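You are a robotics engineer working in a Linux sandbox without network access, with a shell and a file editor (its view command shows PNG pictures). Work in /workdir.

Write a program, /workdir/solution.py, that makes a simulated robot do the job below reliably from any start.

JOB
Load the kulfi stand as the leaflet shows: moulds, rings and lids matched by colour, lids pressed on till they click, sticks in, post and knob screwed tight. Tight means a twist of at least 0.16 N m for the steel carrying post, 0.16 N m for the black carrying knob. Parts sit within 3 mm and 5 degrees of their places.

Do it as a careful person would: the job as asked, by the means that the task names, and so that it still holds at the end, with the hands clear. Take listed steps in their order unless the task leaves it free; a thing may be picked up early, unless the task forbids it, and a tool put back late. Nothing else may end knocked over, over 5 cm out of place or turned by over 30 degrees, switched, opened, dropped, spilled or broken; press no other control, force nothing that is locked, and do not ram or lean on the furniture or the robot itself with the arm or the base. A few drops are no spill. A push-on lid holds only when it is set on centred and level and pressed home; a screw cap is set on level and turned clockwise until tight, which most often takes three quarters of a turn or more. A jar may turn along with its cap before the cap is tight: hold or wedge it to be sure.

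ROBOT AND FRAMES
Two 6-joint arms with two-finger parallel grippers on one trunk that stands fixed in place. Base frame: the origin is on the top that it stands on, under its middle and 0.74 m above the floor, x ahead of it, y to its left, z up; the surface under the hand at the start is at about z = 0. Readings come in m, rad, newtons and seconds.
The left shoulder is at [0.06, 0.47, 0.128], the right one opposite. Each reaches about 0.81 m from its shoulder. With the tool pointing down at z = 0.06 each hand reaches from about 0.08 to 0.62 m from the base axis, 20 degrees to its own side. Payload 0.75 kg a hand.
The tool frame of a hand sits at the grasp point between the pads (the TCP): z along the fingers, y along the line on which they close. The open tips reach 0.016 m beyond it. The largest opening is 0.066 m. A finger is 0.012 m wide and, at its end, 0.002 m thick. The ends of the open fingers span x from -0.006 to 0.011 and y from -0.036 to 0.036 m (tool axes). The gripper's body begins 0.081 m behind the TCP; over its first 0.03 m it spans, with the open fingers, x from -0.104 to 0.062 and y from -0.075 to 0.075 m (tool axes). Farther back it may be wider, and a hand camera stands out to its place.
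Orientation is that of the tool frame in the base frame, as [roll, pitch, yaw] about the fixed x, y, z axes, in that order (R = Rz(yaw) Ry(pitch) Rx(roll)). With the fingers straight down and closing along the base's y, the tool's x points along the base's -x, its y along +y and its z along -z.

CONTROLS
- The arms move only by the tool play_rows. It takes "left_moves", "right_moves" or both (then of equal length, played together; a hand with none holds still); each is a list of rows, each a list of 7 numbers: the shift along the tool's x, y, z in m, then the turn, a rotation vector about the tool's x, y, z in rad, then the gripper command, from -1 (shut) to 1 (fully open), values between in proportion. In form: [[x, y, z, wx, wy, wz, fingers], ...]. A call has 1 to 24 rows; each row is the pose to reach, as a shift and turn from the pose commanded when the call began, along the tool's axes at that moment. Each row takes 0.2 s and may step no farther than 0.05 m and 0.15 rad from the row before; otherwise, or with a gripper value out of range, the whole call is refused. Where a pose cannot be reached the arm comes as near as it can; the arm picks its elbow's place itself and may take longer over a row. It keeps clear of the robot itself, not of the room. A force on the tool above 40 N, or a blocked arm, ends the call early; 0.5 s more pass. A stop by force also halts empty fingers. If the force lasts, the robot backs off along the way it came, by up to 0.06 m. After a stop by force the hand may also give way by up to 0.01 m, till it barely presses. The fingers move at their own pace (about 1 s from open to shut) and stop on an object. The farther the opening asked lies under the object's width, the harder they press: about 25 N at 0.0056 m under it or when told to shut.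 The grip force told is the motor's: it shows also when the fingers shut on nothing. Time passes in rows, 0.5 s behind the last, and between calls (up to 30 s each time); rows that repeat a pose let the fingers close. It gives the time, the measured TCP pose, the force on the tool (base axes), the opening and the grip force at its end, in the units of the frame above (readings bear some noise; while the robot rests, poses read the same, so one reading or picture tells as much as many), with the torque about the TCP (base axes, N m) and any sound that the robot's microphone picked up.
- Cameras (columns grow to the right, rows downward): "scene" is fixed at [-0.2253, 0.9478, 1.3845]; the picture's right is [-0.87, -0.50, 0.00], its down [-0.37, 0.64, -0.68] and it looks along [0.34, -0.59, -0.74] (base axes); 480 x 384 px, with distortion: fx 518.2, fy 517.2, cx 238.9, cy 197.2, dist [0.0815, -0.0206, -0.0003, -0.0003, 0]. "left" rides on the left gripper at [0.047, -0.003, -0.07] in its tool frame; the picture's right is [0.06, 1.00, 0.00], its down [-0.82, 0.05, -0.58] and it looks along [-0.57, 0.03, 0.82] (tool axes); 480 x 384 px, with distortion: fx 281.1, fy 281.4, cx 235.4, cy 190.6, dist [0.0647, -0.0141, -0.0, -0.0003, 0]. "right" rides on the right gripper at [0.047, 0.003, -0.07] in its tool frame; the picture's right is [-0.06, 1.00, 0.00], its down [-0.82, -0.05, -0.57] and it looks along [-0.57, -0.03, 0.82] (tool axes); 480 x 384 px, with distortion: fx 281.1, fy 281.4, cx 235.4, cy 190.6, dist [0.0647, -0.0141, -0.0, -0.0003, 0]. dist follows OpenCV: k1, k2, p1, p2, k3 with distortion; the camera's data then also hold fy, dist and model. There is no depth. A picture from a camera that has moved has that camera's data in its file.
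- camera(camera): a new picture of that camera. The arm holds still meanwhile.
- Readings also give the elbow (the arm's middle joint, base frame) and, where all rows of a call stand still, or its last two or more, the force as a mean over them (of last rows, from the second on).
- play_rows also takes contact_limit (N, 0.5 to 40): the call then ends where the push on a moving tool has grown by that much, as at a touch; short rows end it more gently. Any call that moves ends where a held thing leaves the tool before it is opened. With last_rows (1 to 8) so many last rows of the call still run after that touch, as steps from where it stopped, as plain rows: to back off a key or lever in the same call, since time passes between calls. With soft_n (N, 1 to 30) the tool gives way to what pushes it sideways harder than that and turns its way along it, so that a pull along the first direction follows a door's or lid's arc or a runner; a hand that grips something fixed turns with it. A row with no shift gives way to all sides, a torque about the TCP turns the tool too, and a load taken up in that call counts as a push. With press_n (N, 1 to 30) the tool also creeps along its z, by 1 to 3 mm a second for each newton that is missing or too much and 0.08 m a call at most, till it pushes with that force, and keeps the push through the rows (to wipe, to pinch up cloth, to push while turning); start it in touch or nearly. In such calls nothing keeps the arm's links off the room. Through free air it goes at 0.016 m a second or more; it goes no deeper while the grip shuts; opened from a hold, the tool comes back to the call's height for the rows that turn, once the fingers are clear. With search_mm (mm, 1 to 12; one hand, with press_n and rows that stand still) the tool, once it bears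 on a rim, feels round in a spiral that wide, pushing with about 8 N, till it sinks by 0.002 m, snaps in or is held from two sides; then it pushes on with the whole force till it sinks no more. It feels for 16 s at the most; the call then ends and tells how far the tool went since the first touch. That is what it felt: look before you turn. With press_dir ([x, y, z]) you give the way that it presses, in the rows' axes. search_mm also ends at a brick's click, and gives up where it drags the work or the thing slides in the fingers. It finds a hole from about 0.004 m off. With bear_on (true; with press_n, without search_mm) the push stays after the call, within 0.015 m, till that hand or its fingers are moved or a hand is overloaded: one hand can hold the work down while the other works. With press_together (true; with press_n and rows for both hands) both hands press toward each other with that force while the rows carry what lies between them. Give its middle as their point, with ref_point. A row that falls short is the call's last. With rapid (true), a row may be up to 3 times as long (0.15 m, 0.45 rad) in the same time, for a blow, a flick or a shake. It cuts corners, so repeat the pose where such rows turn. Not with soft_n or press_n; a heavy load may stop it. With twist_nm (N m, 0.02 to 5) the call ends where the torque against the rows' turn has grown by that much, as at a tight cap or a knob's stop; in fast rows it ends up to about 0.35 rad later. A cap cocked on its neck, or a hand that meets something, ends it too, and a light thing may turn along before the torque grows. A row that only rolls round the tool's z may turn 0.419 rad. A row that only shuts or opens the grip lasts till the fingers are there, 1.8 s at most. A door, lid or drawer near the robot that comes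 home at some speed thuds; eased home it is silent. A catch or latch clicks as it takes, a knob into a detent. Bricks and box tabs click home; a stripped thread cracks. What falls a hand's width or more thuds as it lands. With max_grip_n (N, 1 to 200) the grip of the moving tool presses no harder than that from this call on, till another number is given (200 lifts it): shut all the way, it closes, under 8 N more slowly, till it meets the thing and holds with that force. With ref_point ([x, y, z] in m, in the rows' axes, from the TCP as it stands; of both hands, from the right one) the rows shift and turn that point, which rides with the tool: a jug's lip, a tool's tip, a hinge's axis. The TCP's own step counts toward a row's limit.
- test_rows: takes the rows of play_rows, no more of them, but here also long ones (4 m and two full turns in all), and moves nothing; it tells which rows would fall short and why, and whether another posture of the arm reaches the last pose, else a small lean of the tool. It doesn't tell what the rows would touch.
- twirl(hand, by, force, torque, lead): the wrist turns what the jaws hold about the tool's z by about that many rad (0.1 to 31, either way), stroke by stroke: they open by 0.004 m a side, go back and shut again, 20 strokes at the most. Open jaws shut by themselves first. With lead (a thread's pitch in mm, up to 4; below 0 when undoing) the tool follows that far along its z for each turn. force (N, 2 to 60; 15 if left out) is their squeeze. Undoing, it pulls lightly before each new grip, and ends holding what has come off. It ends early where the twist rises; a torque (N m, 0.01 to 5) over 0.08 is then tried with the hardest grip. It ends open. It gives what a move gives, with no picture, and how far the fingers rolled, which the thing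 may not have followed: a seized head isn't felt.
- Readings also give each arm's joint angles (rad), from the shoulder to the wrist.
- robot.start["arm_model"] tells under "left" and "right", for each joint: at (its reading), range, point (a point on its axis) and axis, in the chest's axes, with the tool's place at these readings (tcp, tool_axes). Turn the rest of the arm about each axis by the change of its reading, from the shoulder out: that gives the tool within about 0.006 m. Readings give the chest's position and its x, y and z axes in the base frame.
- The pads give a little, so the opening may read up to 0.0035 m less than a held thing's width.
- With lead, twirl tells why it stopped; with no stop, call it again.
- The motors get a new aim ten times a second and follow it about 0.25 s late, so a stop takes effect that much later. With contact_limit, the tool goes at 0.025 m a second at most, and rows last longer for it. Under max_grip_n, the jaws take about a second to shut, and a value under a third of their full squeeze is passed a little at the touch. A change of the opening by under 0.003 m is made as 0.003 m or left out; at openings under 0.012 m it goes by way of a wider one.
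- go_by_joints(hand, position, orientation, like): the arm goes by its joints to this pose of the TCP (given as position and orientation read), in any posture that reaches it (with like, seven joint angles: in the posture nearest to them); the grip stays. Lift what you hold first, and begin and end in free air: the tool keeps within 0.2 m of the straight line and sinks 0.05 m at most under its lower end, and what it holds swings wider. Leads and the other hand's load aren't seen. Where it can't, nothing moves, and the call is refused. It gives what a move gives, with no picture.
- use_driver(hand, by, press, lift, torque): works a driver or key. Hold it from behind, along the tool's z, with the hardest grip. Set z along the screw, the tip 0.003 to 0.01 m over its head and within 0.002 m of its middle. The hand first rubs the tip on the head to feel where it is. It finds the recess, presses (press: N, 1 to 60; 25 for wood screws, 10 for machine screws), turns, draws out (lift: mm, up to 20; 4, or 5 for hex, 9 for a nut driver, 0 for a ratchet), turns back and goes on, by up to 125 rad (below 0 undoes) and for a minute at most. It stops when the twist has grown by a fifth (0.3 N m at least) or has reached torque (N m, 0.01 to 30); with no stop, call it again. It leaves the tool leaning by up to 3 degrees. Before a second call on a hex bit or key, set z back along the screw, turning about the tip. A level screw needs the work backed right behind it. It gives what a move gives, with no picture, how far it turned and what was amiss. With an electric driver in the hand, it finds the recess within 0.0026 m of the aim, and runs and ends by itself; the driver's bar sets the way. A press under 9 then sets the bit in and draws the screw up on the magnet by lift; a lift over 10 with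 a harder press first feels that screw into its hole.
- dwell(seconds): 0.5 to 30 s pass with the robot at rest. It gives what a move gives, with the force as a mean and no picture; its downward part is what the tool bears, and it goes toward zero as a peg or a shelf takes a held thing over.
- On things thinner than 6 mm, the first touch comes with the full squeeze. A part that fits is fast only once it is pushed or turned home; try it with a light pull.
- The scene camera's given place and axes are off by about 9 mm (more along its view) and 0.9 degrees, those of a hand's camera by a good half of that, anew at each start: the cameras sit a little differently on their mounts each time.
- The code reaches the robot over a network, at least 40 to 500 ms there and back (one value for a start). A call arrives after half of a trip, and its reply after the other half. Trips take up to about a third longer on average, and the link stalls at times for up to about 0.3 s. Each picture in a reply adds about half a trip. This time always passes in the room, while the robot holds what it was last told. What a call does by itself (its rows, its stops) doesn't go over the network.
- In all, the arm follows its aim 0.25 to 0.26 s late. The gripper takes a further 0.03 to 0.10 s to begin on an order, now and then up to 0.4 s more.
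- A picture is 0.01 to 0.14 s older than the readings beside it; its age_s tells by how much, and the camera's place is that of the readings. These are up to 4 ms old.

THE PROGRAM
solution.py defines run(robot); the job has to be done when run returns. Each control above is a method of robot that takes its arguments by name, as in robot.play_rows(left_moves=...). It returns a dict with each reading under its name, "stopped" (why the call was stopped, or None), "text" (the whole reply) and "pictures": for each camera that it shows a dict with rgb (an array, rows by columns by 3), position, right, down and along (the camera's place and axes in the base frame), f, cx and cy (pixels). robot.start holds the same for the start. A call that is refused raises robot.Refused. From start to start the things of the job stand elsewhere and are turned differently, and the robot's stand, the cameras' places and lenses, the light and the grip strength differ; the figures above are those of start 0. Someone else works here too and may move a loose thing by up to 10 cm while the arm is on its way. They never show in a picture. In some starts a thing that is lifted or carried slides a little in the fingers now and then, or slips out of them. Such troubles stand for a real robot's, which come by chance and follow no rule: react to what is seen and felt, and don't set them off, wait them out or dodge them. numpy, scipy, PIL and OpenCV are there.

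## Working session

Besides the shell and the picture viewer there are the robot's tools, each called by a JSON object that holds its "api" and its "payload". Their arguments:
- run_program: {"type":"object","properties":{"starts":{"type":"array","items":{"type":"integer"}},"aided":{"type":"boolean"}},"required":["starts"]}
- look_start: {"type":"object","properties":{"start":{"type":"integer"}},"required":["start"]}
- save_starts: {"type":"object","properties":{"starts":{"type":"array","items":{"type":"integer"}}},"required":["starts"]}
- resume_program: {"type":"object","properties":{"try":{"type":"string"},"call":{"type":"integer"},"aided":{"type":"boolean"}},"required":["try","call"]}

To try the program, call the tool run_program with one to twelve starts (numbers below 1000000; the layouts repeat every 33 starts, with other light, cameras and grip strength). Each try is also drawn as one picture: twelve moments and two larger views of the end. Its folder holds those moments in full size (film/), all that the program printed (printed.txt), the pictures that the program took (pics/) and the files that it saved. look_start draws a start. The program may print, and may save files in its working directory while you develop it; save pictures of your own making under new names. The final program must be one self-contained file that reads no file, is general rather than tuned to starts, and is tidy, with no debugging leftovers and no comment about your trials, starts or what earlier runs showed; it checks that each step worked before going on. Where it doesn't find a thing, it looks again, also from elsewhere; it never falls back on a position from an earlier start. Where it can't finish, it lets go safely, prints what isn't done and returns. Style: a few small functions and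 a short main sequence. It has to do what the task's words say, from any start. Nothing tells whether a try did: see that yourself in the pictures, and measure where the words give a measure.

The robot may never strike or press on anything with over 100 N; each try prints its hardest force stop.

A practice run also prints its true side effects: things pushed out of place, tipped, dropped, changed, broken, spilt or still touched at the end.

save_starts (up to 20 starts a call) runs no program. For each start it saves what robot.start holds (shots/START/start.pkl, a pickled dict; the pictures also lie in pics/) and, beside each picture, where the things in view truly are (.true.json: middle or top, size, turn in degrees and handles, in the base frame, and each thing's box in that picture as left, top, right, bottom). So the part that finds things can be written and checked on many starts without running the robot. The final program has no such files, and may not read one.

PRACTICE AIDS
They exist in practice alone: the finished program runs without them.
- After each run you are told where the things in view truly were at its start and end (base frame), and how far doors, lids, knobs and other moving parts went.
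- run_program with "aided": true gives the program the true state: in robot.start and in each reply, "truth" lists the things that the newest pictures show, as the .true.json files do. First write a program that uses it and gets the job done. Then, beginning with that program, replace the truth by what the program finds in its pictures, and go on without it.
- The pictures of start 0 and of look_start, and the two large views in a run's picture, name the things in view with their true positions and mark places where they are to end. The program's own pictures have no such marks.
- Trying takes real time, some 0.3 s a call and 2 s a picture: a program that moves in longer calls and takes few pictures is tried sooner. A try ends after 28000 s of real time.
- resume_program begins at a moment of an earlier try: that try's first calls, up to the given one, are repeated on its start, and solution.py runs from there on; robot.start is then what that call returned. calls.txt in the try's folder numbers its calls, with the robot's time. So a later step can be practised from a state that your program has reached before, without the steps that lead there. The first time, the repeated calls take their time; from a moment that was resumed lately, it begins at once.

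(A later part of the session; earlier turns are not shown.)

```bash
cd /workdir; cat src/f_plan.py src/g_work.py src/dev.py ex/full.py
```

```text
# ---------------------------------------------------------------- room for the hand

PAD = np.array([0.003, 0.0, 0.008])  # the point between the pads that is set on a part's axis
BACK = pose((0, 0, -0.06))  # from a grasp to the look before it


def hand_points(opening):
    """Points on the fingers and on the gripper's body, in the tool frame."""
    share = np.linspace(0, 1, 12)[:, None, None]
    tip = np.array([(x, y, 0.016) for x in (-0.004, 0.009) for y in (0, 0.003)])
    root = np.array([(x, y, -0.081) for x in (-0.03, 0.035) for y in (0.004, 0.042)])
    finger = (tip + share * (root - tip)).reshape(-1, 3) + [0, opening / 2, 0]
    across = np.linspace(-0.075, 0.075, 13)
    body = [(x, y, -0.081) for x in np.linspace(-0.104, 0.062, 14) for y in across]
    flank = [(0.062, y, z) for z in (-0.096, -0.111) for y in across]
    camera = [(x, y, -0.066) for x in (0.04, 0.056) for y in (-0.012, 0, 0.012)]
    return np.vstack([finger, finger * [1, -1, 1], body, flank, camera])


def bulk(arm):
    """Points on the hand and on its load, in the tool frame."""
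    if arm.load is None:
        return hand_points(arm.opening)
    rim = arm.load.radius * heading(np.arange(8) * np.pi / 4)
    return np.vstack([hand_points(arm.load.width), apply(arm.held, np.vstack([rim, rim + arm.load.height * UP]))])


def clearance(points, obstacles):
    """The least distance from points to upright cylinders."""
    gap = norm(points[:, None, :2] - obstacles[:, :2]) - obstacles[:, 2]
    return float(np.maximum(gap, points[:, None, 2] - obstacles[:, 3]).min())


def hold(part, lean, across=PAD[0]):
    """The part's pose in the tool frame when it is gripped with that lean."""
    return inv(tool_pose(part.grip * UP, 0, lean) @ pose((-across, 0, -PAD[2])))


def facing(place, yaw):
    return place @ pose(turn=(0, 0, yaw - np.arctan2(place[1, 0], place[0, 0])))


def holding(place, yaw, held):
    """The tool pose that has the held part at that place."""
    return facing(place, yaw) @ inv(held)


def stance(arm, part, place, held, obstacles, opening, rise, spare=0.01):
    """The best way to turn the hand for the part at that place and up to rise above it: its cost and yaw."""
    best, points = (np.inf, None), hand_points(opening)
    for turn in sorted(np.arange(-2.4, 2.5, 0.3), key=abs):
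        if 0.3 * abs(turn) > best[0]:
            break
        yaw = arm.bearing(place[:3, 3]) + turn
        T = holding(place, yaw, held)
        poses = [T, shifted(T, rise * UP), T @ BACK]
        if max(arm.stretch(S) for S in poses) > REACH - spare or not all(map(arm.roomy, poses)):
            continue
        q = arm.solve(T)
        if q is None or any(arm.solve(S, q) is None for S in poses[1:]):
            continue
        swept = np.vstack([apply(T @ pose((0, 0, -back)), points) for back in (0, 0.02, 0.04, 0.06)])
        room = min(clearance(swept, obstacles), apply(T, points[96:])[:, 2].min() - 0.004)
        cost = 0.3 * abs(turn) + 2 * max(0, 0.3 - abs(q[4])) + 60 * max(0, 0.012 - room) + 600 * max(0, 0.003 - room)
        cost += 100 * max(0, max(map(arm.stretch, poses)) - REACH + 0.01)
        if cost < best[0]:
            best = cost, yaw
    return best


def hover(arm, T, points, height):
    """T raised till the points are that high, and tilted if the arm cannot reach it otherwise."""
    foot, axis = apply(T, points[apply(T, points)[:, 2].argmin()]), heading(arm.bearing(T[:3, 3]) - np.pi / 2)
    for tilt in sorted(np.arange(-0.8, 1.0, 0.06), key=abs):
        S = pose(foot, tilt * axis) @ pose(-foot) @ T
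        S = shifted(S, max(0.0, height - apply(S, points)[:, 2].min()) * UP)
        if arm.stretch(S) < REACH and arm.roomy(S) and arm.solve(S) is not None:
            return S
    raise OutOfReach(f"the {arm.name} arm cannot reach over there")


def crossing(arm, start, goal, points, height, splits=2):
    """A swing from joints to joints, bent upward where it would dip, and away from the mast."""
    path = arm.swing(goal, start)
    poses = [arm.forward(q + arm.errors[:6])[0] for q in path]
    close = min(clearance(apply(T, HAND_CORNERS), MAST[None]) for T in poses) < 0.015
    if splits and (close or min(apply(T, points)[:, 2].min() for T in poses) < height - 0.01):
        T = poses[len(poses) // 2]
        middle = arm.solve(hover(arm, shifted(T, close * 0.06 * unit(T[:3, 3] * [1, 1, 0])), points, height + 0.005))
        return crossing(arm, start, middle, points, height, splits - 1) + crossing(arm, middle, goal, points, height, splits - 1)
    return path


def travel(arm, T, height):
    """Goes to T by way of a height that clears everything."""
    points, path = bulk(arm), [arm.joints()]
    if apply(arm.tool(), points)[:, 2].min() < height - 0.01:
        path += arm.line(hover(arm, arm.tool(), points, height), 0.03) or []
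    above = hover(arm, T, points, height)
    path += crossing(arm, path[-1], arm.solve(above), points, height)
    down = [] if np.allclose(above, T) else arm.line(T, 0.025, path[-1])
    if arm.follow(None if down is None else path[1:] + down):
        raise Trouble(f"the {arm.name} hand met something or lost its load")


def overview(arm, point, height, ray=(-0.24, 0, 0.97), lean=0.0, turn=0.0, distance=0.16):
    """A pose from which the point shows along that ray, with the hand and its load above that height."""
    for change, share in itertools.product(sorted(np.arange(-0.7, 1.1, 0.07), key=abs), (1, 0.5, 0)):
        T = eye_on(arm, point, distance, turn * share, lean + change, ray=ray)
        back = -T[:3, :3] @ ray
        T = shifted(T, back * max(0.0, height - apply(T, bulk(arm))[:, 2].min()) / max(back[2], 0.1))
        if arm.stretch(T) < REACH - 0.005 and arm.roomy(T) and arm.solve(T) is not None:
            return T
    raise OutOfReach(f"the {arm.name} arm cannot look there")


# ---------------------------------------------------------------- the table and what stands on it

class Table:
    """The stand, the parts, and where they were last seen."""

    def __init__(self, arms):
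        self.left, self.right = self.arms = arms
        self.stand = Stand(None)
        self.moulds = [Mould(colour, self.stand) for colour in COLOURS]
        self.lids = [Lid(mould) for mould in self.moulds]
        self.sticks = [Stick(lid) for lid in self.lids]
        self.post = Post(self.stand)
        self.knob = Knob(self.post)
        self.parts = [*self.moulds, *self.lids, *self.sticks, self.post, self.knob]
        self.blocks, self.bare, self.busy = {}, {}, None

    def arm_for(self, part):
        return self.right if isinstance(part, (Lid, Stick)) else self.left

    def obstacles(self, *but):
        things = [thing for thing in (self.stand, *self.parts) if thing.pose is not None and thing not in but]
        feet = [(*arm.shoulder[:2], radius, top) for arm in self.arms for radius, top in ((0.1, 0.025), (0.065, 0.16))]
        return np.vstack([MAST, feet, *self.blocks.values(),
                          [(*thing.point(thing.height)[:2], thing.radius, thing.point(thing.height)[2]) for thing in things]])

    def safe_height(self):
        return max([0.125] + [part.point(part.height)[2] for part in self.parts if part.done]) + 0.025

    def go(self, arm, T):
        """Takes that hand to T, once the other is out of the way."""
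        if self.busy not in (None, arm):
            travel(self.busy, parked(self.busy), self.safe_height())
        self.busy = arm
        travel(arm, T, self.safe_height())

    def look(self, arm):
        return self.place_things(arm.look())

    def place_things(self, view):
        arm = view.arm
        things = [(thing, view.tool @ arm.held if thing is arm.load else thing.pose) for thing in (self.stand, *self.parts)]
        view.things = [(thing, T) for thing, T in things if T is not None]
        return view

    def survey(self, arm, shift=0.0):
        """Looks over the arm's half of the table and notes where its parts, the wooden blocks and free room are."""
        views = []
        for radius, bearings in ((0.17, (1.8, 1.1, 0.4)), (0.36, (0.1, 0.65, 1.2, 1.7)), (0.54, (1.35, 0.85, 0.35))):
            for bearing in bearings:
                spot = arm.shoulder * [1, 1, 0] + radius * heading(-arm.side * (bearing + shift))
                with contextlib.suppress(OutOfReach):
                    self.go(arm, overview(arm, spot, self.safe_height(), lean=(radius - 0.45) * 0.9, distance=0.38))
                    views.append(arm.look())
        centre = (0.25, 0.25 * arm.side)
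        wanted = [part for part in self.parts if self.arm_for(part) is arm and not part.done]
        sticks = [part for part in wanted if isinstance(part, Stick)]
        for group in [[part] for part in wanted if part not in sticks] + [sticks] * bool(sticks):
            places = [(place, score) for place, score in likely_places(group[0], views, centre, 0.39)
                      if norm(place - self.stand.point(0)) > self.stand.radius]
            note("survey", group[0].name, [(p[:2].round(3).tolist(), round(float(s), 2)) for p, s in places[:len(group) + 1]])
            for part, (place, _) in itertools.zip_longest(group, places[:len(group)], fillvalue=(None, 0)):
                part.found = None if place is None else pose(place + part.rest * UP)
        self.blocks[arm.name] = np.array([(x, y, 0.01, 0.032) for x, y, _ in painted(views, centre, "wood", 0.028, 0)]).reshape(-1, 4)
        self.bare[arm.name] = painted(views, centre, "table", 0, 0.05)
        return views

    def free_spot(self, arm, part):
        """A bare place in easy reach, as far as can be from everything."""
        spots = self.bare[arm.name]
        reach, obstacles = norm(spots[:, :2] - arm.shoulder[:2]), self.obstacles(part)
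        scores = [min(clearance(spot[None], obstacles), 0.1) - 0.5 * max(0, abs(r - 0.35) - 0.05) for spot, r in zip(spots, reach)]
        if not scores:
            raise Trouble("no free room on the table")
        return pose(spots[np.argmax(scores)])

    def see_stand(self, views):
        """Brings the stand's pose up to date; tells whether it shows about where it was."""
        stand, loaded = self.stand, [part for part in self.moulds + self.lids if part.done]
        shape = stand.shape + [Cone(cone.paints, cone.z0, cone.r0, cone.z1, cone.r1, at=apply(inv(stand.pose), part.point(0)))
                               for part in loaded for cone in part.shape if not cone.hole]
        level = facing(pose(stand.point(0) * [1, 1, 0]), np.arctan2(stand.pose[1, 0], stand.pose[0, 0]))
        play, fits = np.array([0.004, 0.004, 0.0003, 0.001, 0.001, 0.03]), []
        for shift in (np.zeros(3), *0.007 * heading(np.arange(6) * np.pi / 3)):
            fits.append(Fit(views, shape, shifted(level, shift), play, own=[stand, *loaded]))
            if fits[0].share > 0.38 and norm(fits[0].change[:3]) < 0.003:
                break
        fit = max(fits, key=lambda fit: fit.count)
        note("stand", len(fits), fit.count, round(fit.share, 2), (untwist(inv(level) @ fit.pose) * 1e3).round(1), fit.pose[:3, 3])
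        if fit.count > 25 and fit.share > 0.32:
            stand.found = fit.pose
        return stand.found is fit.pose

    def refind_stand(self, arm):
        """Looks for the stand from high above, by the topmost thing of each colour."""
        heights = [max([RING_TOP] + [part.point(part.height)[2] for part in pair if part.done]) - 0.004
                   for pair in zip(self.moulds, self.lids)]
        before = self.stand.found
        for turn, distance in ((0, 0.3), (0.8, 0.38), (-0.8, 0.38)):
            self.go(arm, overview(arm, apply(before, 0.08 * UP), self.safe_height(), (0.05, 0, 1), turn=turn, distance=distance))
            view = self.look(arm)
            rough = spot_stand(view, before[:2, 3], 0.14, heights, np.array([0.015, 0.015, 1e-5, 1e-5, 1e-5, 0.1]))
            note("refind", rough is not None and untwist(inv(before) @ rough))
            self.stand.found = before if rough is None else rough
            self.place_things(view)
            if self.see_stand([view]):
                return
        self.stand.found = before
        raise Trouble("the stand is nowhere to be seen")


def painted(views, centre, paint, height, margin):
    """Points of the table over which, at that height and for a margin around, the paint shows."""
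    grid = floor_grid(centre, 0.39, height)[::4, ::4]
    hits, shown = (sum(sample(image(view), view.project(grid)) for view in views)
                   for image in (lambda view: view.mask(paint), lambda view: view.clear))
    size = 2 * int(margin / (4 * CELL)) + 1
    return grid[cv2.erode((hits > 0.5 * shown + 0.2).astype(np.uint8), np.ones((size, size))) > 0]


def parked(arm):
    place = arm.shoulder * [1, 1, 0] + [0.3, 0.04 * arm.side, 0.27]
    return tool_pose(place, arm.bearing(place), 0.15)

import pickle, time, os
np.set_printoptions(precision=4, suppress=True, linewidth=220)
NOTES = []
class Logged:
    def __init__(s, robot):
        s.r = robot; s.start = robot.start; s.Refused = robot.Refused; s.log = []; Logged.me = s
    def __getattr__(s, fn):
        def f(**k):
            r = getattr(s.r, fn)(**k)
            s.log.append((fn, k, r))
            extra = {a: b for a, b in r.items() if not (a in s.start or a in ('taken', 'truth') or 'joints allow' in a or 'mean force' in a or 'stops so far' in a or a.startswith('stopped'))}
            if extra or r['stopped']: note('  !', fn, r['stopped'], extra)
            return r
        return f
def note(*a):
    NOTES.append('%4d ' % len(Logged.me.log) + ' '.join(str(round(x, 4) if isinstance(x, float) else x) for x in a))
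def dump(**extra):
    extra['rec'] = REC
    open('notes.txt', 'w').write('\n'.join(NOTES) + '\n')
    pickle.dump((Logged.me.start, Logged.me.log, extra), open('log.pkl', 'wb'))
def truth_of(name):
    for fn, k, r in Logged.me.log[::-1] + [(0, 0, Logged.me.start)]:
        if 'truth' in r: return [t for t in r['truth'] if name in t['name']]

def checkpoint(name, table):
    note('CHECKPOINT', name)
    things = [table.stand] + table.parts
    pickle.dump(dict(calls=len(Logged.me.log), start={k: v for k, v in Logged.me.start.items()}, blocks=table.blocks, bare=table.bare, busy=table.arms.index(table.busy),
        arms=[(a.errors, a.aim, a.opening, a.balance, a.reading) for a in table.arms],
        things=[(t.found, t.done, t.seat, getattr(t, 'turned', 0)) for t in things]), open(f'cp_{name}.pkl', 'wb'))
def restore(robot, path):
    cp = pickle.load(open(path, 'rb'))
    robot.start = cp['start']; Logged.me.readings = [x[4] for x in cp['arms']]
    arms = [Arm(robot, n) for n in ('left', 'right')]
    for a, x in zip(arms, cp['arms']): a.errors, a.aim, a.opening, a.balance, a.reading = x
    table = Table(arms)
    table.blocks, table.bare, table.busy = cp['blocks'], cp['bare'], arms[cp['busy']]
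    for t, x in zip([table.stand] + table.parts, cp['things']):
        t.found, t.done = x[:2]
        if isinstance(t, Screwed): t.turned = x[3] if len(x) > 3 else 30 * t.done
    return table

REC = []
_look = Arm.look
def look_(self):
    v = _look(self); v.id = len(Logged.me.log); return v
Arm.look = look_
_measure, _check = measure, check_grip
def snap_(v): return (getattr(v, 'id', None), [(t.name, T) for t, T in v.things])
def measure(part, views, start, *a):
    r = _measure(part, views, start, *a); REC.append(('measure', part.name, [snap_(v) for v in views], start, a, r)); return r
def check_grip(arm, view):
    b, sv = arm.held, snap_(view); r = _check(arm, view); REC.append(('grip', arm.load.name, [sv], b, (), arm.held)); return r

import glob
def resume_path(robot):
    """dev: the checkpoint whose clock matches the resumed moment"""
    if robot.start['clock'] < 1: return None
    best = []
    for p in sorted(glob.glob('/workdir/runs/0[2-9]*/cp_*.pkl') + glob.glob('/workdir/runs/[1-9]*/cp_*.pkl')):
        if p < '/workdir/runs/022': continue
        cp = pickle.load(open(p, 'rb'))
        d = sum(norm(np.array(a[4][n + '_position']) - robot.start[n + '_position']) for a, n in zip(cp['arms'], ('left', 'right'))) if 'left_position' in robot.start else 9
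        best.append((d, p))
    note('resume', min(best)); return min(best)[1]
def run(robot):
    robot = Logged(robot)
    try:
        path = resume_path(robot)
        if path: table = restore(robot, path); arms = table.arms
        else:
            arms = [Arm(robot, n) for n in ('left', 'right')]
            table = Table(arms)
            table.stand.found = calibrate(arms)
            table.survey(table.right); table.survey(table.left)
            checkpoint('surveyed', table)
        for name, group, put in (('moulds', table.moulds, seat_mould), ('lids', table.lids, press_lid), ('sticks', table.sticks, push_stick), ('post', [table.post], set_on_thread), ('knob', [table.knob], set_on_thread)):
            shoulder = table.arm_for(group[0]).shoulder
            for part in sorted(group, key=lambda part: -norm(part.place[:3, 3] - shoulder)):
                if not part.done: note('=====', part.name); insist(load, table, part, put)
                if isinstance(part, Screwed): checkpoint(name + '_on', table); insist(screw_tight, table, part)
            checkpoint(name, table)
            if name == STOP: break
        table.go(table.busy, parked(table.busy))
    except Trouble as t:
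        note('FAILED', t); print('FAILED', t)
    finally:
        dump(errors=[a.errors for a in arms])
STOP = 'knob'
```

```bash
cd /workdir; cat src/h_carry.py src/i_put.py
```

```text
# ---------------------------------------------------------------- taking and carrying

NUDGES = (0, 0.0015, -0.0015, 0.003, -0.003)  # along the line of sight, where a picture tells least


def measure(part, views, start, shift=0.004, tilt=0.0):
    """The part's pose near start, or None if it does not show there."""
    fit = Fit(views, part.shape, start, np.array([shift, shift, 0.003, tilt, tilt, 0]), (12, 8, 5, 3, 2), part.grip, [part])
    note("measure", part.name, fit.count, round(fit.share, 2), (fit.change * 1e3).round(1), fit.pose[:3, 3])
    return fit.pose if fit.share > 0.35 and fit.count > 12 else None


def gripping(arm, part):
    return -0.006 < arm.value("width") - part.width < 0.003


def check_grip(arm, view):
    """Measures how the load sits in the fingers now; gives how far its foot has shifted."""
    part, before = arm.load, arm.held
    if not gripping(arm, part):
        raise Trouble("it has left the fingers")
    play = np.array([0.004, 0.002, 0.004, 0.015, part.sway, 0])
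    fit = None
    for forward, down in ((0, 0), (-3, 0), (3, 0), (0, -5), (0, 6), (0, 12), (-3, -4), (3, 8)):
        start = view.tool @ before @ pose((forward * 1e-3, 0, -down * 1e-3))
        trial = Fit([view], part.body, start, play, (9, 6, 4, 3, 2), part.grip, [part])
        if fit is None or trial.count > fit.count + 2:
            fit = trial
        if fit.share > 0.85:
            break
    note("in hand", part.name, fit.count, round(fit.share, 2), (untwist(pose(-part.grip*UP)@inv(view.tool@before)@fit.pose@pose(part.grip*UP)) * 1e3).round(1), "w", view.width)
    if fit.share > 0.35:
        arm.held = inv(view.tool) @ fit.pose
        view.things = [(thing, fit.pose if thing is part else T) for thing, T in view.things]
    return norm(arm.held[:3, 3] - before[:3, 3])


def locate(table, arm, part):
    """Looks at the part where it was last seen; if it is not there, looks for it."""
    for turn, shift in ((0, None), (0, 0.0), (0.9, None), (0, 0.25), (-0.9, -0.2)):
        if shift is not None:
            table.survey(arm, shift)
        if part.pose is not None:
            table.go(arm, overview(arm, part.point(part.grip), table.safe_height(), turn=turn))
            view = table.look(arm)
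            seen = measure(part, [view], part.pose, 0.01, part.wobble)
            if seen is not None:
                part.found = seen
                return view
    raise Trouble("it is nowhere to be seen")


def plan(table, arm, part, place):
    """The hold that best suits both taking the part and leaving it at place: cost, hold and the yaw for taking."""
    best = (np.inf, None, None)
    for lean in sorted(np.arange(0, 1.05, 0.05), key=part.awkwardness):
        held, cost = hold(part, lean), part.awkwardness(lean)
        if cost < best[0]:
            cost += stance(arm, part, place, held, table.obstacles(part, part.host), part.width + 0.01, part.entry + 0.025)[0]
        if cost < best[0]:
            more, yaw = stance(arm, part, part.pose, held, table.obstacles(part), min(WIDEST, part.width + 0.02), part.depth)
            if cost + more < best[0]:
                best, chosen = (cost + more, held, yaw), lean
    note("plan", part.name, "cost", best[0], *(() if best[1] is None else ("lean", chosen, "turn", best[2] - arm.bearing(part.pose[:3, 3]))))
    return best


def take(table, arm, part, held, yaw, views):
    table.go(arm, holding(part.pose, yaw, held) @ BACK)
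    seen = measure(part, views + [table.look(arm)], part.pose, 0.004, part.wobble)
    if seen is None:
        raise Trouble("it has been moved")
    part.found, T = seen, holding(seen, yaw, held)
    arm.move(T @ pose((0, 0, -0.025)))
    arm.settle(T @ pose((0, 0, -0.025)), PAD, 0.002)
    arm.move(T, 0.007)
    note("at", arm.settle(T, PAD, 0.0014) * 1e3)
    note("grip", arm.set_fingers(0), arm.value("finger_force"))
    held = inv(arm.tool()) @ facing(seen, yaw)
    if not gripping(arm, part):
        let_go(arm, part)
        raise Trouble("the fingers missed it")
    arm.load, arm.held = part, shifted(held, -apply(held, part.grip * UP) * [0, 1, 0])
    arm.move(shifted(arm.tool(), part.depth * UP), 0.012)


def let_go(arm, part):
    """Opens the fingers and draws them back."""
    arm.ease()
    arm.set_fingers(max(part.width + 0.01, arm.value("width") + 0.008))
    arm.load = None
    arm.move(arm.tool() @ BACK, 0.015)


def leaving_yaw(table, arm, place):
    part = arm.load
    cost, yaw = stance(arm, part, place, arm.held, table.obstacles(part, part.host), part.width + 0.01, part.entry + 0.025, -0.003)
    if yaw is None:
        raise OutOfReach("its place is out of reach")
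    note("leave", cost, yaw - arm.bearing(place[:3, 3]))
    return yaw


def set_down(table, arm):
    """Stands the load on a free spot of the table."""
    part = arm.load
    spot = table.free_spot(arm, part)
    yaw = leaving_yaw(table, arm, spot)
    table.go(arm, shifted(holding(spot, yaw, arm.held), 0.04 * UP))
    check_grip(arm, table.look(arm))
    T = holding(spot, yaw, arm.held)
    arm.move(shifted(T, 0.008 * UP), 0.01)
    arm.sink(shifted(T, -0.002 * UP), arm.held[:3, 3])
    part.found = pose((arm.tool() @ arm.held)[:3, 3] * [1, 1, 0])
    let_go(arm, part)


def choose_stick(table, arm, stick):
    """Sticks are all alike: takes the one that is handiest for this lid."""
    def cost(other):
        stick.found, other.found = other.found, stick.found
        value = plan(table, arm, stick, stick.place)[0]
        stick.found, other.found = other.found, stick.found
        return value

    best = min((other for other in table.sticks if other.found is not None and not other.done), key=cost, default=stick)
    stick.found, best.found = best.found, stick.found


def fetch(table, arm, part):
    """Picks the part up so that it can go to its place; by way of a free spot if one hold cannot do both."""
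    if isinstance(part, Stick):
        choose_stick(table, arm, part)
    for relay in (True, False):
        arm.opening = min(WIDEST, part.width + 0.02)
        view = locate(table, arm, part)
        direct = plan(table, arm, part, part.place)
        aside = plan(table, arm, part, table.free_spot(arm, part)) if relay and part.stands and direct[0] > 2 else (np.inf,)
        cost, held, yaw = direct if direct[0] <= aside[0] + 1.5 else aside
        if held is None:
            raise Trouble("it is out of reach")
        take(table, arm, part, held, yaw, [view] * bool(part.wobble))
        if held is direct[1]:
            return
        set_down(table, arm)


def find_place(table, part, views):
    """The part's place, measured on what it goes onto."""
    if isinstance(part, (Lid, Stick)):
        host = measure(part.host, views, part.host.pose)
        if host is not None:
            return shifted(part.place, (host[:3, 3] - part.host.point(0)) * [1, 1, 0])
    elif table.see_stand(views):
        return part.place
    table.refind_stand(views[0].arm)
    raise Trouble("the stand has been moved")


def bring(table, arm):
    """Carries the load to just above its place, measuring both; gives the tool pose that has it in place."""
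    part = arm.load
    yaw = leaving_yaw(table, arm, part.place)
    lean = lean_of(holding(part.place, yaw, arm.held) @ np.diag([-1, 1, -1, 1]))
    mouth = apply(part.place, part.entry * UP)
    table.go(arm, overview(arm, mouth, table.safe_height(), part.sight, lean, yaw - arm.bearing(mouth)))
    first = table.look(arm)
    check_grip(arm, first)
    place = find_place(table, part, [first])
    for _ in range(3):
        T = shifted(holding(place, yaw, arm.held), part.entry * UP)
        arm.move(arm.over(T, 0.025))
        arm.move(arm.over(T, 0.012), 0.006)
        view = table.look(arm)
        if check_grip(arm, view) < 0.003:
            break
    nudge = NUDGES[part.misses % len(NUDGES)] * heading(yaw)
    T = holding(shifted(find_place(table, part, [first, view]), nudge), yaw, arm.held)
    note("over", arm.settle(shifted(T, part.entry * UP), arm.held[:3, 3], 0.0007, ahead=True) * 1e3, above(arm, T) * 1e3)
    return T


def above(arm, T):
    """How far the load's foot is from where T has it."""
    return apply(arm.tool(), arm.held[:3, 3]) - apply(T, arm.held[:3, 3])


# ---------------------------------------------------------------- putting the parts in place

TRIES = 6
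TIGHT = 0.16  # N m
CLOCKWISE = np.array([0, 0, 0, 0, 0, -1.0])


def confirm(table, arm, part, T):
    """Lets go of the part and looks at it; notes it as done if it sits where T had it."""
    place = shifted(part.place, (apply(T, arm.held[:3, 3]) - part.place[:3, 3]) * [1, 1, 0])
    seen = measure(part, [table.look(arm)], place, 0.004, 0.01)
    part.found = place if seen is None else seen
    if seen is None or norm((seen - place)[:3, 3] * [0.5, 0.5, 1]) > 0.003:
        raise Trouble("it does not sit in its place")
    part.done = True


def seat_mould(table, arm, mould, T):
    arm.move(shifted(T, 0.008 * UP), 0.008, touching=True)
    arm.sink(T, arm.held[:3, 3])
    note("in", above(arm, T) * 1e3, arm.value("contact_force"))
    let_go(arm, mould)
    confirm(table, arm, mould, T)


def press_till_snap(arm, force, floor):
    """Presses harder by up to that force, till a snap is heard or the hand is down to floor."""
    for _ in range(round(force / 2.5)):
        if "snap" in arm.sounds or arm.tool()[2, 3] < floor or arm.press(2.5, 1):
            break
        note("  press", _, (arm.tool()[2, 3] - floor) * 1e3, arm.tool()[:2, 3] * 1e3, arm.value("contact_force"))
    return "snap" in arm.sounds


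def back_off(arm, why):
    arm.load.misses += 1
    arm.ease()
    arm.move(shifted(arm.tool(), 0.02 * UP), 0.008)
    raise Trouble(why)


def press_from_above(table, arm, lid, T):
    """Presses a lid that lies loose on its mould home with the fingertips."""
    seen = measure(lid, [table.look(arm)], lid.place, 0.004, 0.05)
    lid.found = lid.place if seen is None else seen
    if norm((lid.point(0) - lid.place[:3, 3]) * [1, 1, 0.7]) > 0.005:
        raise Trouble("it lies askew")
    tip = np.array([0.003 + 0.005 * np.clip(T[2, 0] / -0.1, -1, 1), 0, 0.016])
    T = shifted(T, lid.point(lid.height) - apply(T, tip))
    arm.opening = 0.026
    arm.move(arm.over(T, 0.015), 0.01)
    arm.settle(T, tip, 0.001, ahead=True)
    arm.sink(T, tip)
    snapped = press_till_snap(arm, 32, T[2, 3] - 0.012)
    arm.ease()
    arm.move(arm.tool() @ BACK, 0.015)
    if not snapped:
        raise Trouble("it did not click")


def press_lid(table, arm, lid, T):
    arm.sounds = ""
    arm.sink(shifted(T, 0.002 * UP), arm.held[:3, 3])
    note("in", above(arm, T) * 1e3, arm.value("contact_force"))
    if not press_till_snap(arm, 7.5, T[2, 3] + 0.005) and above(arm, T)[2] > 0.0065:
        back_off(arm, "it landed on the rim")
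    snapped = press_till_snap(arm, 15, T[2, 3] - 0.003)
    note("end", above(arm, T) * 1e3)
    let_go(arm, lid)
    if not snapped:
        press_from_above(table, arm, lid, T)
    confirm(table, arm, lid, T)


def enter(arm, T, below):
    """Lowers the load till its foot is less than that far above its place; lifts it again if it lands on the rim."""
    for extra in (0.003, 0.006):
        arm.sink(shifted(T, (below - extra) * UP), arm.held[:3, 3])
        note("enter", above(arm, T) * 1e3, arm.value("contact_force"))
        if above(arm, T)[2] < below:
            return
    back_off(arm, "it did not go in")


def push_stick(table, arm, stick, T):
    enter(arm, T, stick.entry - 0.008)
    T = shifted(T, (stick.place[:3, 3] - apply(T, arm.held[:3, 3])) * [1, 1, 0])
    arm.move(shifted(T, 0.005 * UP), 0.006, touching=True)
    note("in", above(arm, T) * 1e3, arm.value("contact_force"))
    arm.settle(shifted(T, 0.004 * UP), apply(arm.held, 0.045 * UP), 0.0015)
    note("settled", above(arm, T) * 1e3, untwist(arm.tool() @ inv(T))[3:] * 1e3, arm.value("contact_force"))
    let_go(arm, stick)
    confirm(table, arm, stick, T)


def stroke_for(table, arm, part):
    """The least lean that lets the arm turn the part a good way: lean, and the yaws from start to end of a stroke."""
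    for lean in np.arange(0, 0.9, 0.05):
        held, middle = hold(part, lean, 0.003 if lean else 0.001), arm.bearing(part.place[:3, 3])
        for half in np.arange(2.7 if lean == 0 else 1.2, 0.75, -0.1):
            ends = [shifted(holding(part.place, middle + turn, held), 0.004 * UP) for turn in (half, -half)]
            if all(arm.stretch(T) < REACH and arm.solve(T) is not None for T in ends):
                return lean, middle + np.linspace(half, -half, int(half / 0.11) + 1)
    return np.inf, None


def grip_in_place(table, arm, part, held, yaw):
    """Closes the fingers on a part that sits on its thread."""
    view = table.look(arm)
    if not table.see_stand([view]):
        table.refind_stand(arm)
        raise Trouble("the stand has been moved")
    place = shifted(part.place, part.rise * UP)
    f = Fit([view], part.body, place, np.array([.003, .003, .003, 0, 0, 0]), own=[part]); note('rise', part.rise * 1e3, f.count, round(f.share, 2), (f.pose - place)[:3, 3] * 1e3)
    T = holding(place, yaw, held)
    arm.move(T, 0.007)
    note("regrip", arm.settle(T, PAD, 0.0008) * 1e3, arm.tool()[:2, 2] * 1e3)
    arm.ease()
    arm.set_fingers(0)
    if not gripping(arm, part):
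        raise Trouble("the fingers missed it")
    view = table.look(arm); f = Fit([view], part.body, place, np.array([.003, .003, .003, 0, 0, 0]), own=[part]); note('gripped', f.count, round(f.share, 2), (f.pose - place)[:3, 3] * 1e3, apply(inv(view.tool) @ f.pose, part.grip * UP) * 1e3)


def tighten(table, arm, part, lean, yaw):
    """Takes a fresh, centred grip and turns on in small steps; tells whether the twist rose well over what is asked."""
    arm.ease()
    arm.set_fingers(part.width + 0.02)
    arm.move(holding(shifted(part.place, part.rise * UP), yaw, hold(part, lean)), 0.01)
    arm.play([arm.aim + 0.04 * CLOCKWISE])
    idle = arm.twist_felt()
    grip_in_place(table, arm, part, hold(part, lean), yaw - 0.04)
    twists = []
    while len(twists) < 14 and max(twists, default=0) < 1.4 * TIGHT and gripping(arm, part):
        arm.play([arm.aim + 0.025 * CLOCKWISE], touching=True)
        twists.append(arm.twist_felt() - idle)
    note("tighten", idle, np.round(twists, 2))
    return max(twists, default=0) > 1.2 * TIGHT


def stroke(table, arm, part, held, yaws):
    """Grips the part and turns it from the first yaw to the last; tells whether it got stiff on the way."""
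    arm.follow(arc(arm, part, held, yaws[0]))
    grip_in_place(table, arm, part, held, yaws[0])
    before = apply(arm.tool(), held[:3, 3])
    stiff = arm.follow(arc(arm, part, held, yaws[-1], np.ptp(yaws) * PITCH), touching=True, twist_nm=0.12)
    part.turned += wrap(yaws.mean() - yaw_of(arm)) + np.ptp(yaws) / 2
    drag = (apply(arm.tool(), held[:3, 3]) - before) * [1, 1, 0]
    table.stand.found = shifted(table.stand.found, 0.7 * drag)
    note("stroke", bool(stiff), part.turned, arm.value("torque"), arm.value("contact_force"), arm.value("width"), drag * 1e3)
    return stiff


def screw_tight(table, part):
    """Turns the part down stroke by stroke, with the arm that has to lean less."""
    (lean, yaws), arm = min(((stroke_for(table, arm, part), arm) for arm in table.arms), key=lambda choice: choice[0][0])
    if yaws is None:
        raise Trouble("it is out of reach")
    note("screw", arm.name, lean, yaws[0] - yaws[-1])
    held, arm.opening = hold(part, lean, 0.003 if lean else 0.001), part.width + 0.02
    middle = holding(shifted(part.place, part.rise * UP), yaws.mean(), held)
    table.go(arm, hover(arm, middle, bulk(arm), part.point(part.height)[2] + part.rise + 0.01))
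    if not table.see_stand([table.look(arm)]):
        table.refind_stand(arm)
        raise Trouble("the stand has been moved")
    arm.move(holding(shifted(part.place, part.rise * UP), yaws.mean(), held), 0.01)
    try:
        while not (stroke(table, arm, part, held, yaws) and tighten(table, arm, part, lean, yaws.mean())):
            if part.turned > part.thread / PITCH + 30:
                raise Trouble("it does not get tight")
            arm.ease()
            arm.set_fingers(part.width + 0.02)
    finally:
        let_go(arm, part)


def yaw_of(arm):
    across = arm.tool()[:3, 1]
    return np.arctan2(-across[0], across[1])


def arc(arm, part, held, yaw, drop=0.0):
    """Joints that turn the hand about the part's axis to that yaw, sinking by drop."""
    middle = arm.bearing(part.place[:3, 3])
    start, path = middle + wrap(yaw_of(arm) - middle), [arm.joints()]
    if held[2, 2] < -0.9999:
        return [path[0] + share * (start - yaw) * CLOCKWISE for share in paces(abs(yaw - start) / 0.13)]
    first = pose(apply(arm.tool(), held[:3, 3]))
    for share in paces(abs(yaw - start) / 0.09):
        path.append(arm.solve(holding(shifted(first, -share * drop * UP), start + share * (yaw - start), held), path[-1]))
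        if path[-1] is None:
            return None
    return path[1:]


def set_on_thread(table, arm, part, T):
    enter(arm, T, (part.entry + part.thread) / 2 + 0.001)
    arm.sink(shifted(T, (part.thread - 0.001) * UP), arm.held[:3, 3]); note('down', above(arm, T) * 1e3, arm.value('contact_force'))
    let_go(arm, part)
    part.done = True


def load(table, part, put):
    """Brings one part to its place."""
    arm = table.arm_for(part)
    if arm.load is None or not gripping(arm, part):
        arm.load = None
        fetch(table, arm, part)
    put(table, arm, part, bring(table, arm))


def insist(step, table, part, *more):
    """Does a step; starts it over from what then shows whenever it does not work."""
    for _ in range(TRIES):
        try:
            return step(table, part, *more)
        except Trouble as trouble:
            note(f"TROUBLE {part.name}: {trouble}")
            print(f"{part.name}: {trouble}")
    raise Trouble(f"giving up on the {part.name}")
```

```bash
cd /workdir; ls runs | tail -12; cat n.sh; W=170 ./n.sh 026_start71 | grep -v "calib\|survey" | head -150
```

```text
021_start18
021_start4
022_start34
022_start38
022_start51
023_start38
024_start38
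025_start38
026_start49
026_start67
026_start71
026_start84
#!/bin/bash
# n.sh run from-pattern [to-pattern]
sed -n "/${2:-=====}/,/${3:-ZZZZ}/p" /workdir/runs/$1*/notes.txt | grep -v -e calib -e survey | tr -s ' ' | sed 's/\[ /[/g; s/ \]/]/g; s/-0\. /0 /g; s/\b0\. /0 /g' | cut -c1-${W:-150}
 84 ===== yellow mould
 86 measure yellow mould 95 0.75 [-0.1 -4.5 -4. 0 0 -0.] [0.1389 0.2095 -0.001]
 86 plan yellow mould cost 0.029 lean 0.2 turn -0.0
 88 measure yellow mould 107 0.64 [0.1 -0.3 0.8 0 0 -0.] [0.139 0.2092 -0.0003]
 90 at [-0.5074 0.9951 -0.0375]
 91 grip 0.0403 33.5
 92 leave 0.0 -0.0
 94 in hand yellow mould 66 0.71 [-0.5 -0.1 1.2 3. 3.1 -0.] w 0.0403
 94 stand 1 57 0.97 [-0.7 1.8 0 0 0 -17.7] [0.318 0.0251 0.]
 97 in hand yellow mould 60 0.81 [-0.1 0.1 0.3 0.6 -3. 0.] w 0.0403
 97 stand 1 98 0.9 [0.4 -1. 0.1 0 -0.1 13.6] [0.3169 0.0248 0.0001]
 98 over [0.4819 -0.1468 -0.] [0.3472 -1.1303 50.7564]
 100 in [0.1642 0.8857 0.1634] [-4.9 6. 2.3]
 104 measure yellow mould 92 0.96 [-0.2 1.3 -0.8 -0.5 -0.6 0.] [0.3752 -0.0121 0.0078]
 104 ===== red mould
 106 measure red mould 115 0.92 [1.7 -0.6 1.3 0 0 -0.] [0.3837 0.2014 0.0043]
 106 plan red mould cost 0.1851 lean 0.2 turn -0.0
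 108 measure red mould 101 0.61 [0 -0.1 0.8 0 0 -0.] [0.3837 0.2014 0.005]
 111 at [0.4633 -0.7945 0.7449]
 112 grip 0.041 33.2
 113 leave 0.1817 -0.0
 115 in hand red mould 49 0.53 [0.1 0 0.9 -10. 2.1 0.] w 0.041
 115 stand 1 69 0.73 [0.3 -0.3 0 -0.1 -0.2 11.] [0.3165 0.0245 0.]
 118 in hand red mould 43 0.57 [0 0 0 2.6 1.1 -0.] w 0.041
 118 stand 1 93 0.54 [0.3 -0.3 0.2 -0.1 -0.5 2.7] [0.3162 0.0242 0.0002]
 119 over [-0.338 0.0938 -0.] [0.9948 -1.4473 50.5829]
 121 in [-1.0095 0.3753 0.6828] [1.2 -3.4 4.2]
 125 measure red mould 78 0.81 [1.2 0.6 -0.9 0.6 -1.2 -0.] [0.3142 -0.0451 0.0079]
 125 ===== green mould
 127 measure green mould 112 0.89 [1.5 1. 0.6 0 0 0.] [0.4585 0.197 0.0036]
 127 plan green mould cost 0.09 lean 0.2 turn -0.3
 129 measure green mould 118 0.72 [0.1 -0.7 0.7 0 0 -0.] [0.4586 0.1963 0.0042]
 131 at [0.0395 0.0421 -0.3912]
 132 grip 0.04 33.4
 133 leave 0.0 -0.0
 135 in hand green mould 75 0.82 [-0.8 0 1.3 -3. -13.6 -0.] w 0.04
 135 stand 1 107 0.6 [-1. 0.5 -0.1 -0.2 0 -13.4] [0.3168 0.0251 -0.0001]
 138 in hand green mould 67 0.92 [0 0 0 0.5 -0.4 0.] w 0.04
 138 stand 1 154 0.56 [0.2 -0.4 -0.3 -0.1 0.1 4.3] [0.3164 0.0249 -0.0003]
 142 over [-0.2206 -0.0889 -0.] [0.8941 -0.7919 46.5025]
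 144 in [-1.8184 -0.0702 1.9965] [-0.1 0.5 1.5]
 148 measure green mould 86 0.91 [0.6 -0.5 -0.7 -2.9 -2.2 0.] [0.3761 0.0554 0.0075]
 148 ===== purple mould
 150 measure purple mould 121 0.97 [0.7 -0.2 0.6 0 0 0.] [0.4637 0.2768 0.0036]
 150 plan purple mould cost 0.0 lean 0.2 turn -0.0
 152 measure purple mould 122 0.74 [-0.2 0.3 0.5 0 0 0.] [0.4635 0.2771 0.0041]
 155 at [1.1185 -0.0208 1.0606]
 156 grip 0.0396 32.4
 157 leave 0.0 -0.0
 159 in hand purple mould 70 0.74 [0.3 0 -2.9 -1.5 19.2 0.] w 0.0392
 159 stand 1 102 0.61 [1.6 0.4 -0.1 0 -0.3 12.5] [0.3167 0.0233 -0.0001]
 162 in hand purple mould 59 0.76 [-0.1 0 0.1 0.8 0.4 0.] w 0.0392
 162 stand 1 138 0.5 [-0.2 -0.2 0 -0.3 -0.4 -5.9] [0.3165 0.0236 -0.]
 165 over [-0.2535 0.5614 -0.] [0.7444 -1.7562 47.7824]
 167 in [-0.7352 1.3616 1.3403] [-1.7 3.5 2.4]
 171 measure purple mould 93 0.96 [-0.8 -0.3 0 0.1 0.8 0.] [0.2561 -0.0072 0.0086]
 171 ===== blue mould
 173 measure blue mould 104 0.83 [3.6 0.5 -4.2 0 0 -0.] [0.2176 0.2505 -0.0012]
 173 plan blue mould cost 0.0 lean 0.2 turn -0.0
 175 measure blue mould 114 0.7 [-0.1 -0.2 0.6 0 0 0.] [0.2175 0.2503 -0.0006]
 178 at [-0.4258 -0.1221 -0.1634]
 179 grip 0.041 33.1
 180 leave 0.0 -0.0
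 182 in hand blue mould 63 0.66 [-0.5 0 1.3 -11.7 1.3 0.] w 0.041
 182 stand 1 112 0.65 [-1.1 -0.4 0 0.3 0 -9.5] [0.3161 0.0247 -0.]
 185 in hand blue mould 63 0.82 [0 0 0 -2.9 -0.3 -0.] w 0.041
 185 stand 1 178 0.61 [0.2 0 0 0.3 0 1.8] [0.3161 0.0245 -0.]
 189 over [-0.1275 -1.0845 -0.] [0.8701 -0.0037 46.8633]
 191 in [0.9127 -0.3154 0.5614] [0.5 -0.3 1.4]
 195 measure blue mould 93 0.96 [0.8 1.5 -0.2 -2.8 -1.8 0.] [0.3205 0.0914 0.0082]
 195 ===== orange mould
 197 measure orange mould 121 0.96 [0.9 -1.4 1.2 0 0 0.] [0.3889 0.2816 0.0042]
 197 plan orange mould cost 0.1555 lean 0.2 turn -0.0
 199 measure orange mould 132 0.8 [0 -0.3 0.7 0 0 -0.] [0.3888 0.2813 0.005]
 202 at [0.2066 -0.8716 1.3561]
 203 grip 0.0403 32.8
 204 leave 0.1654 -0.0
 206 in hand orange mould 45 0.48 [0.1 0 0.5 3.8 4.8 -0.] w 0.0403
 206 stand 1 115 0.67 [0.4 0.8 0.2 -0.2 0 -3.9] [0.3169 0.0241 0.0002]
 209 in hand orange mould 43 0.57 [-0.2 0 0.2 -0.5 -0.1 0.] w 0.0403
 209 stand 1 147 0.47 [0.1 -0.3 0.3 -0.2 -0.1 4.3] [0.3166 0.024 0.0003]
 209 over [-0.6687 -0.1565 -0.] [1.5386 -1.5784 50.9226]
 211 in [-0.2996 1.7158 0.6151] [-2.7 4.2 4.9]
 215 measure orange mould 91 0.95 [-0.2 -0.1 -0.5 0.4 -2.4 0.] [0.2592 0.0607 0.0084]
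 215 CHECKPOINT moulds
 215 ===== blue lid
 218 measure blue lid 52 0.93 [-0.2 -0.4 0.1 0 0 0.] [0.3428 -0.3344 0.0001]
 218 plan blue lid cost 0.6195 lean 0.4 turn 0.3
 220 measure blue lid 53 0.95 [-0.2 -0.5 0.4 0 0 0.] [0.3427 -0.3349 0.0005]
 222 at [0.0875 0.3028 -0.0835]
 223 grip 0.0479 33.0
 224 leave 0.213 -0.0
 226 in hand blue lid 31 0.84 [0.5 -0.4 0.3 -2.8 4.1 0.] w 0.0479
 226 measure blue mould 45 0.94 [-0.9 0.4 -1. 0 0 -0.] [0.3203 0.0927 0.0078]
 229 in hand blue lid 27 0.9 [0.8 -0.5 -0.4 11.4 -1.4 -0.] w 0.0479
 229 measure blue mould 58 0.76 [-1.2 0.6 -1.4 0 0 0.] [0.3204 0.0931 0.0074]
 231 over [-0.0266 0.311 0.] [0.0604 -0.2377 10.1317]
 232 in [0.7045 -0.9477 0.9741] [-2.2 -6.8 -0.5]
 233 press 0 2.9412 [319.7889 93.1126] [-2.8 -5.7 2.5]
 234 press 1 2.7757 [319.8137 94.5128] [0.5 3.5 8.6]
 235 ! play_rows None {'heard': 'snap'}
 235 press 2 1.5065 [319.3924 94.1414] [2.1 5.5 10.4]
 235 end [-0.3991 0.3927 -1.5004]
 239 measure blue lid 43 0.98 [0.5 -1.7 -0.7 2. -0.6 0.] [0.3187 0.0926 0.0948]
 239 ===== green lid
 241 measure green lid 54 0.96 [0.3 0 0.2 0 0 0.] [0.1483 -0.085 0.0002]
 241 plan green lid cost 0.4816 lean 0.35 turn -0.0
 243 measure green lid 53 0.95 [0.2 -0.3 0.2 0 0 0.] [0.1484 -0.0852 0.0004]
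 247 at [1.0261 0.4983 0.4043]
 248 grip 0.0479 32.6
 249 leave 0.2497 -0.0
 251 in hand green lid 32 0.86 [1.2 -0.2 0.4 0.7 8.4 0.] w 0.0475
 251 measure green mould 51 0.82 [-1.2 -1.4 -0.9 0 0 0.] [0.3757 0.0564 0.0079]
 254 in hand green lid 28 0.93 [-0.1 0 0 0.2 -3.3 -0.] w 0.0475
 254 measure green mould 70 0.86 [-1.4 -1.3 -1.2 0 0 0.] [0.3758 0.0566 0.0076]
 255 over [0.5211 -0.2716 -0.] [-0.4118 0.4531 14.0376]
 256 in [-0.3395 -0.2173 1.0244] [-0.6 -3.8 0.7]
 257 press 0 3.5213 [374.8689 56.0388] [-2.6 -5.6 3.5]
 258 press 1 3.3823 [374.6552 56.0429] [-3.6 -8.6 5.7]
 259 ! play_rows None {'heard': 'snap'}
 259 press 2 2.0987 [374.7482 56.0306] [-4.1 -6.6 8.6]
 259 end [-0.5311 0.0159 -0.9045]
 263 measure green lid 44 1.0 [0.7 -0.5 -0.8 -1.3 1.5 -0.] [0.3753 0.056 0.0947]
 263 ===== orange lid
 265 measure orange lid 47 0.84 [-0.2 0.5 -0.5 0 0 -0.] [0.3698 -0.1265 -0.0005]
 265 plan orange lid cost 0.9138 lean 0.4 turn -0.3
 267 measure orange lid 53 0.95 [0.6 -0.7 1. 0 0 -0.] [0.3704 -0.1272 0.0004]
 270 at [-0.2827 -0.3 -0.2257]
 271 grip 0.0468 32.8
 272 leave 0.0 -0.0
 274 in hand orange lid 33 0.89 [1.1 -0.3 1.4 2.5 4.4 0.] w 0.0468
 274 measure orange mould 51 0.88 [-1.8 -0.8 -0.8 0 0 -0.] [0.2587 0.0625 0.0081]
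 277 in hand orange lid 27 0.9 [-0.2 -0.1 0 3.4 -4.2 0.] w 0.0468
 277 measure orange mould 54 0.68 [-1.8 -0.5 -1.1 0 0 -0.] [0.2589 0.0625 0.0078]
 281 over [0.1366 0.5041 -0.] [-0.0446 -0.2543 15.2195]
 282 in [-0.1707 0.8694 3.5054] [-0.5 -0.8 2.4]
 283 press 0 3.5445 [257.2884 61.8709] [-1.7 -6.2 2.6]
 284 press 1 3.4529 [257.3452 62.1151] [-1.3 -2.4 7.]
 285 ! play_rows None {'heard': 'snap'}
 285 press 2 2.6111 [257.7739 62.3827] [0.7 0.4 9.6]
 285 end [-0.7925 -0.3079 -0.3899]
 289 measure orange lid 43 1.0 [1. -0.7 -0.4 0.2 0.5 0.] [0.2582 0.0615 0.0951]
 289 ===== yellow lid
 291 measure yellow lid 46 0.82 [-3.4 0.8 -1. 0 0 -0.] [0.1086 -0.2882 -0.001]
 291 plan yellow lid cost 0.075 lean 0.15 turn -0.0
 293 measure yellow lid 54 0.96 [0 -1.1 2.1 0 0 -0.] [0.1087 -0.2893 0.0011]
 297 at [-0.3121 0.2071 0.0202]
 298 grip 0.0482 33.0
 299 leave 0.0 -0.0
 301 in hand yellow lid 33 0.87 [0.8 -0.1 -0.1 -6. 4.1 0.] w 0.0482
```

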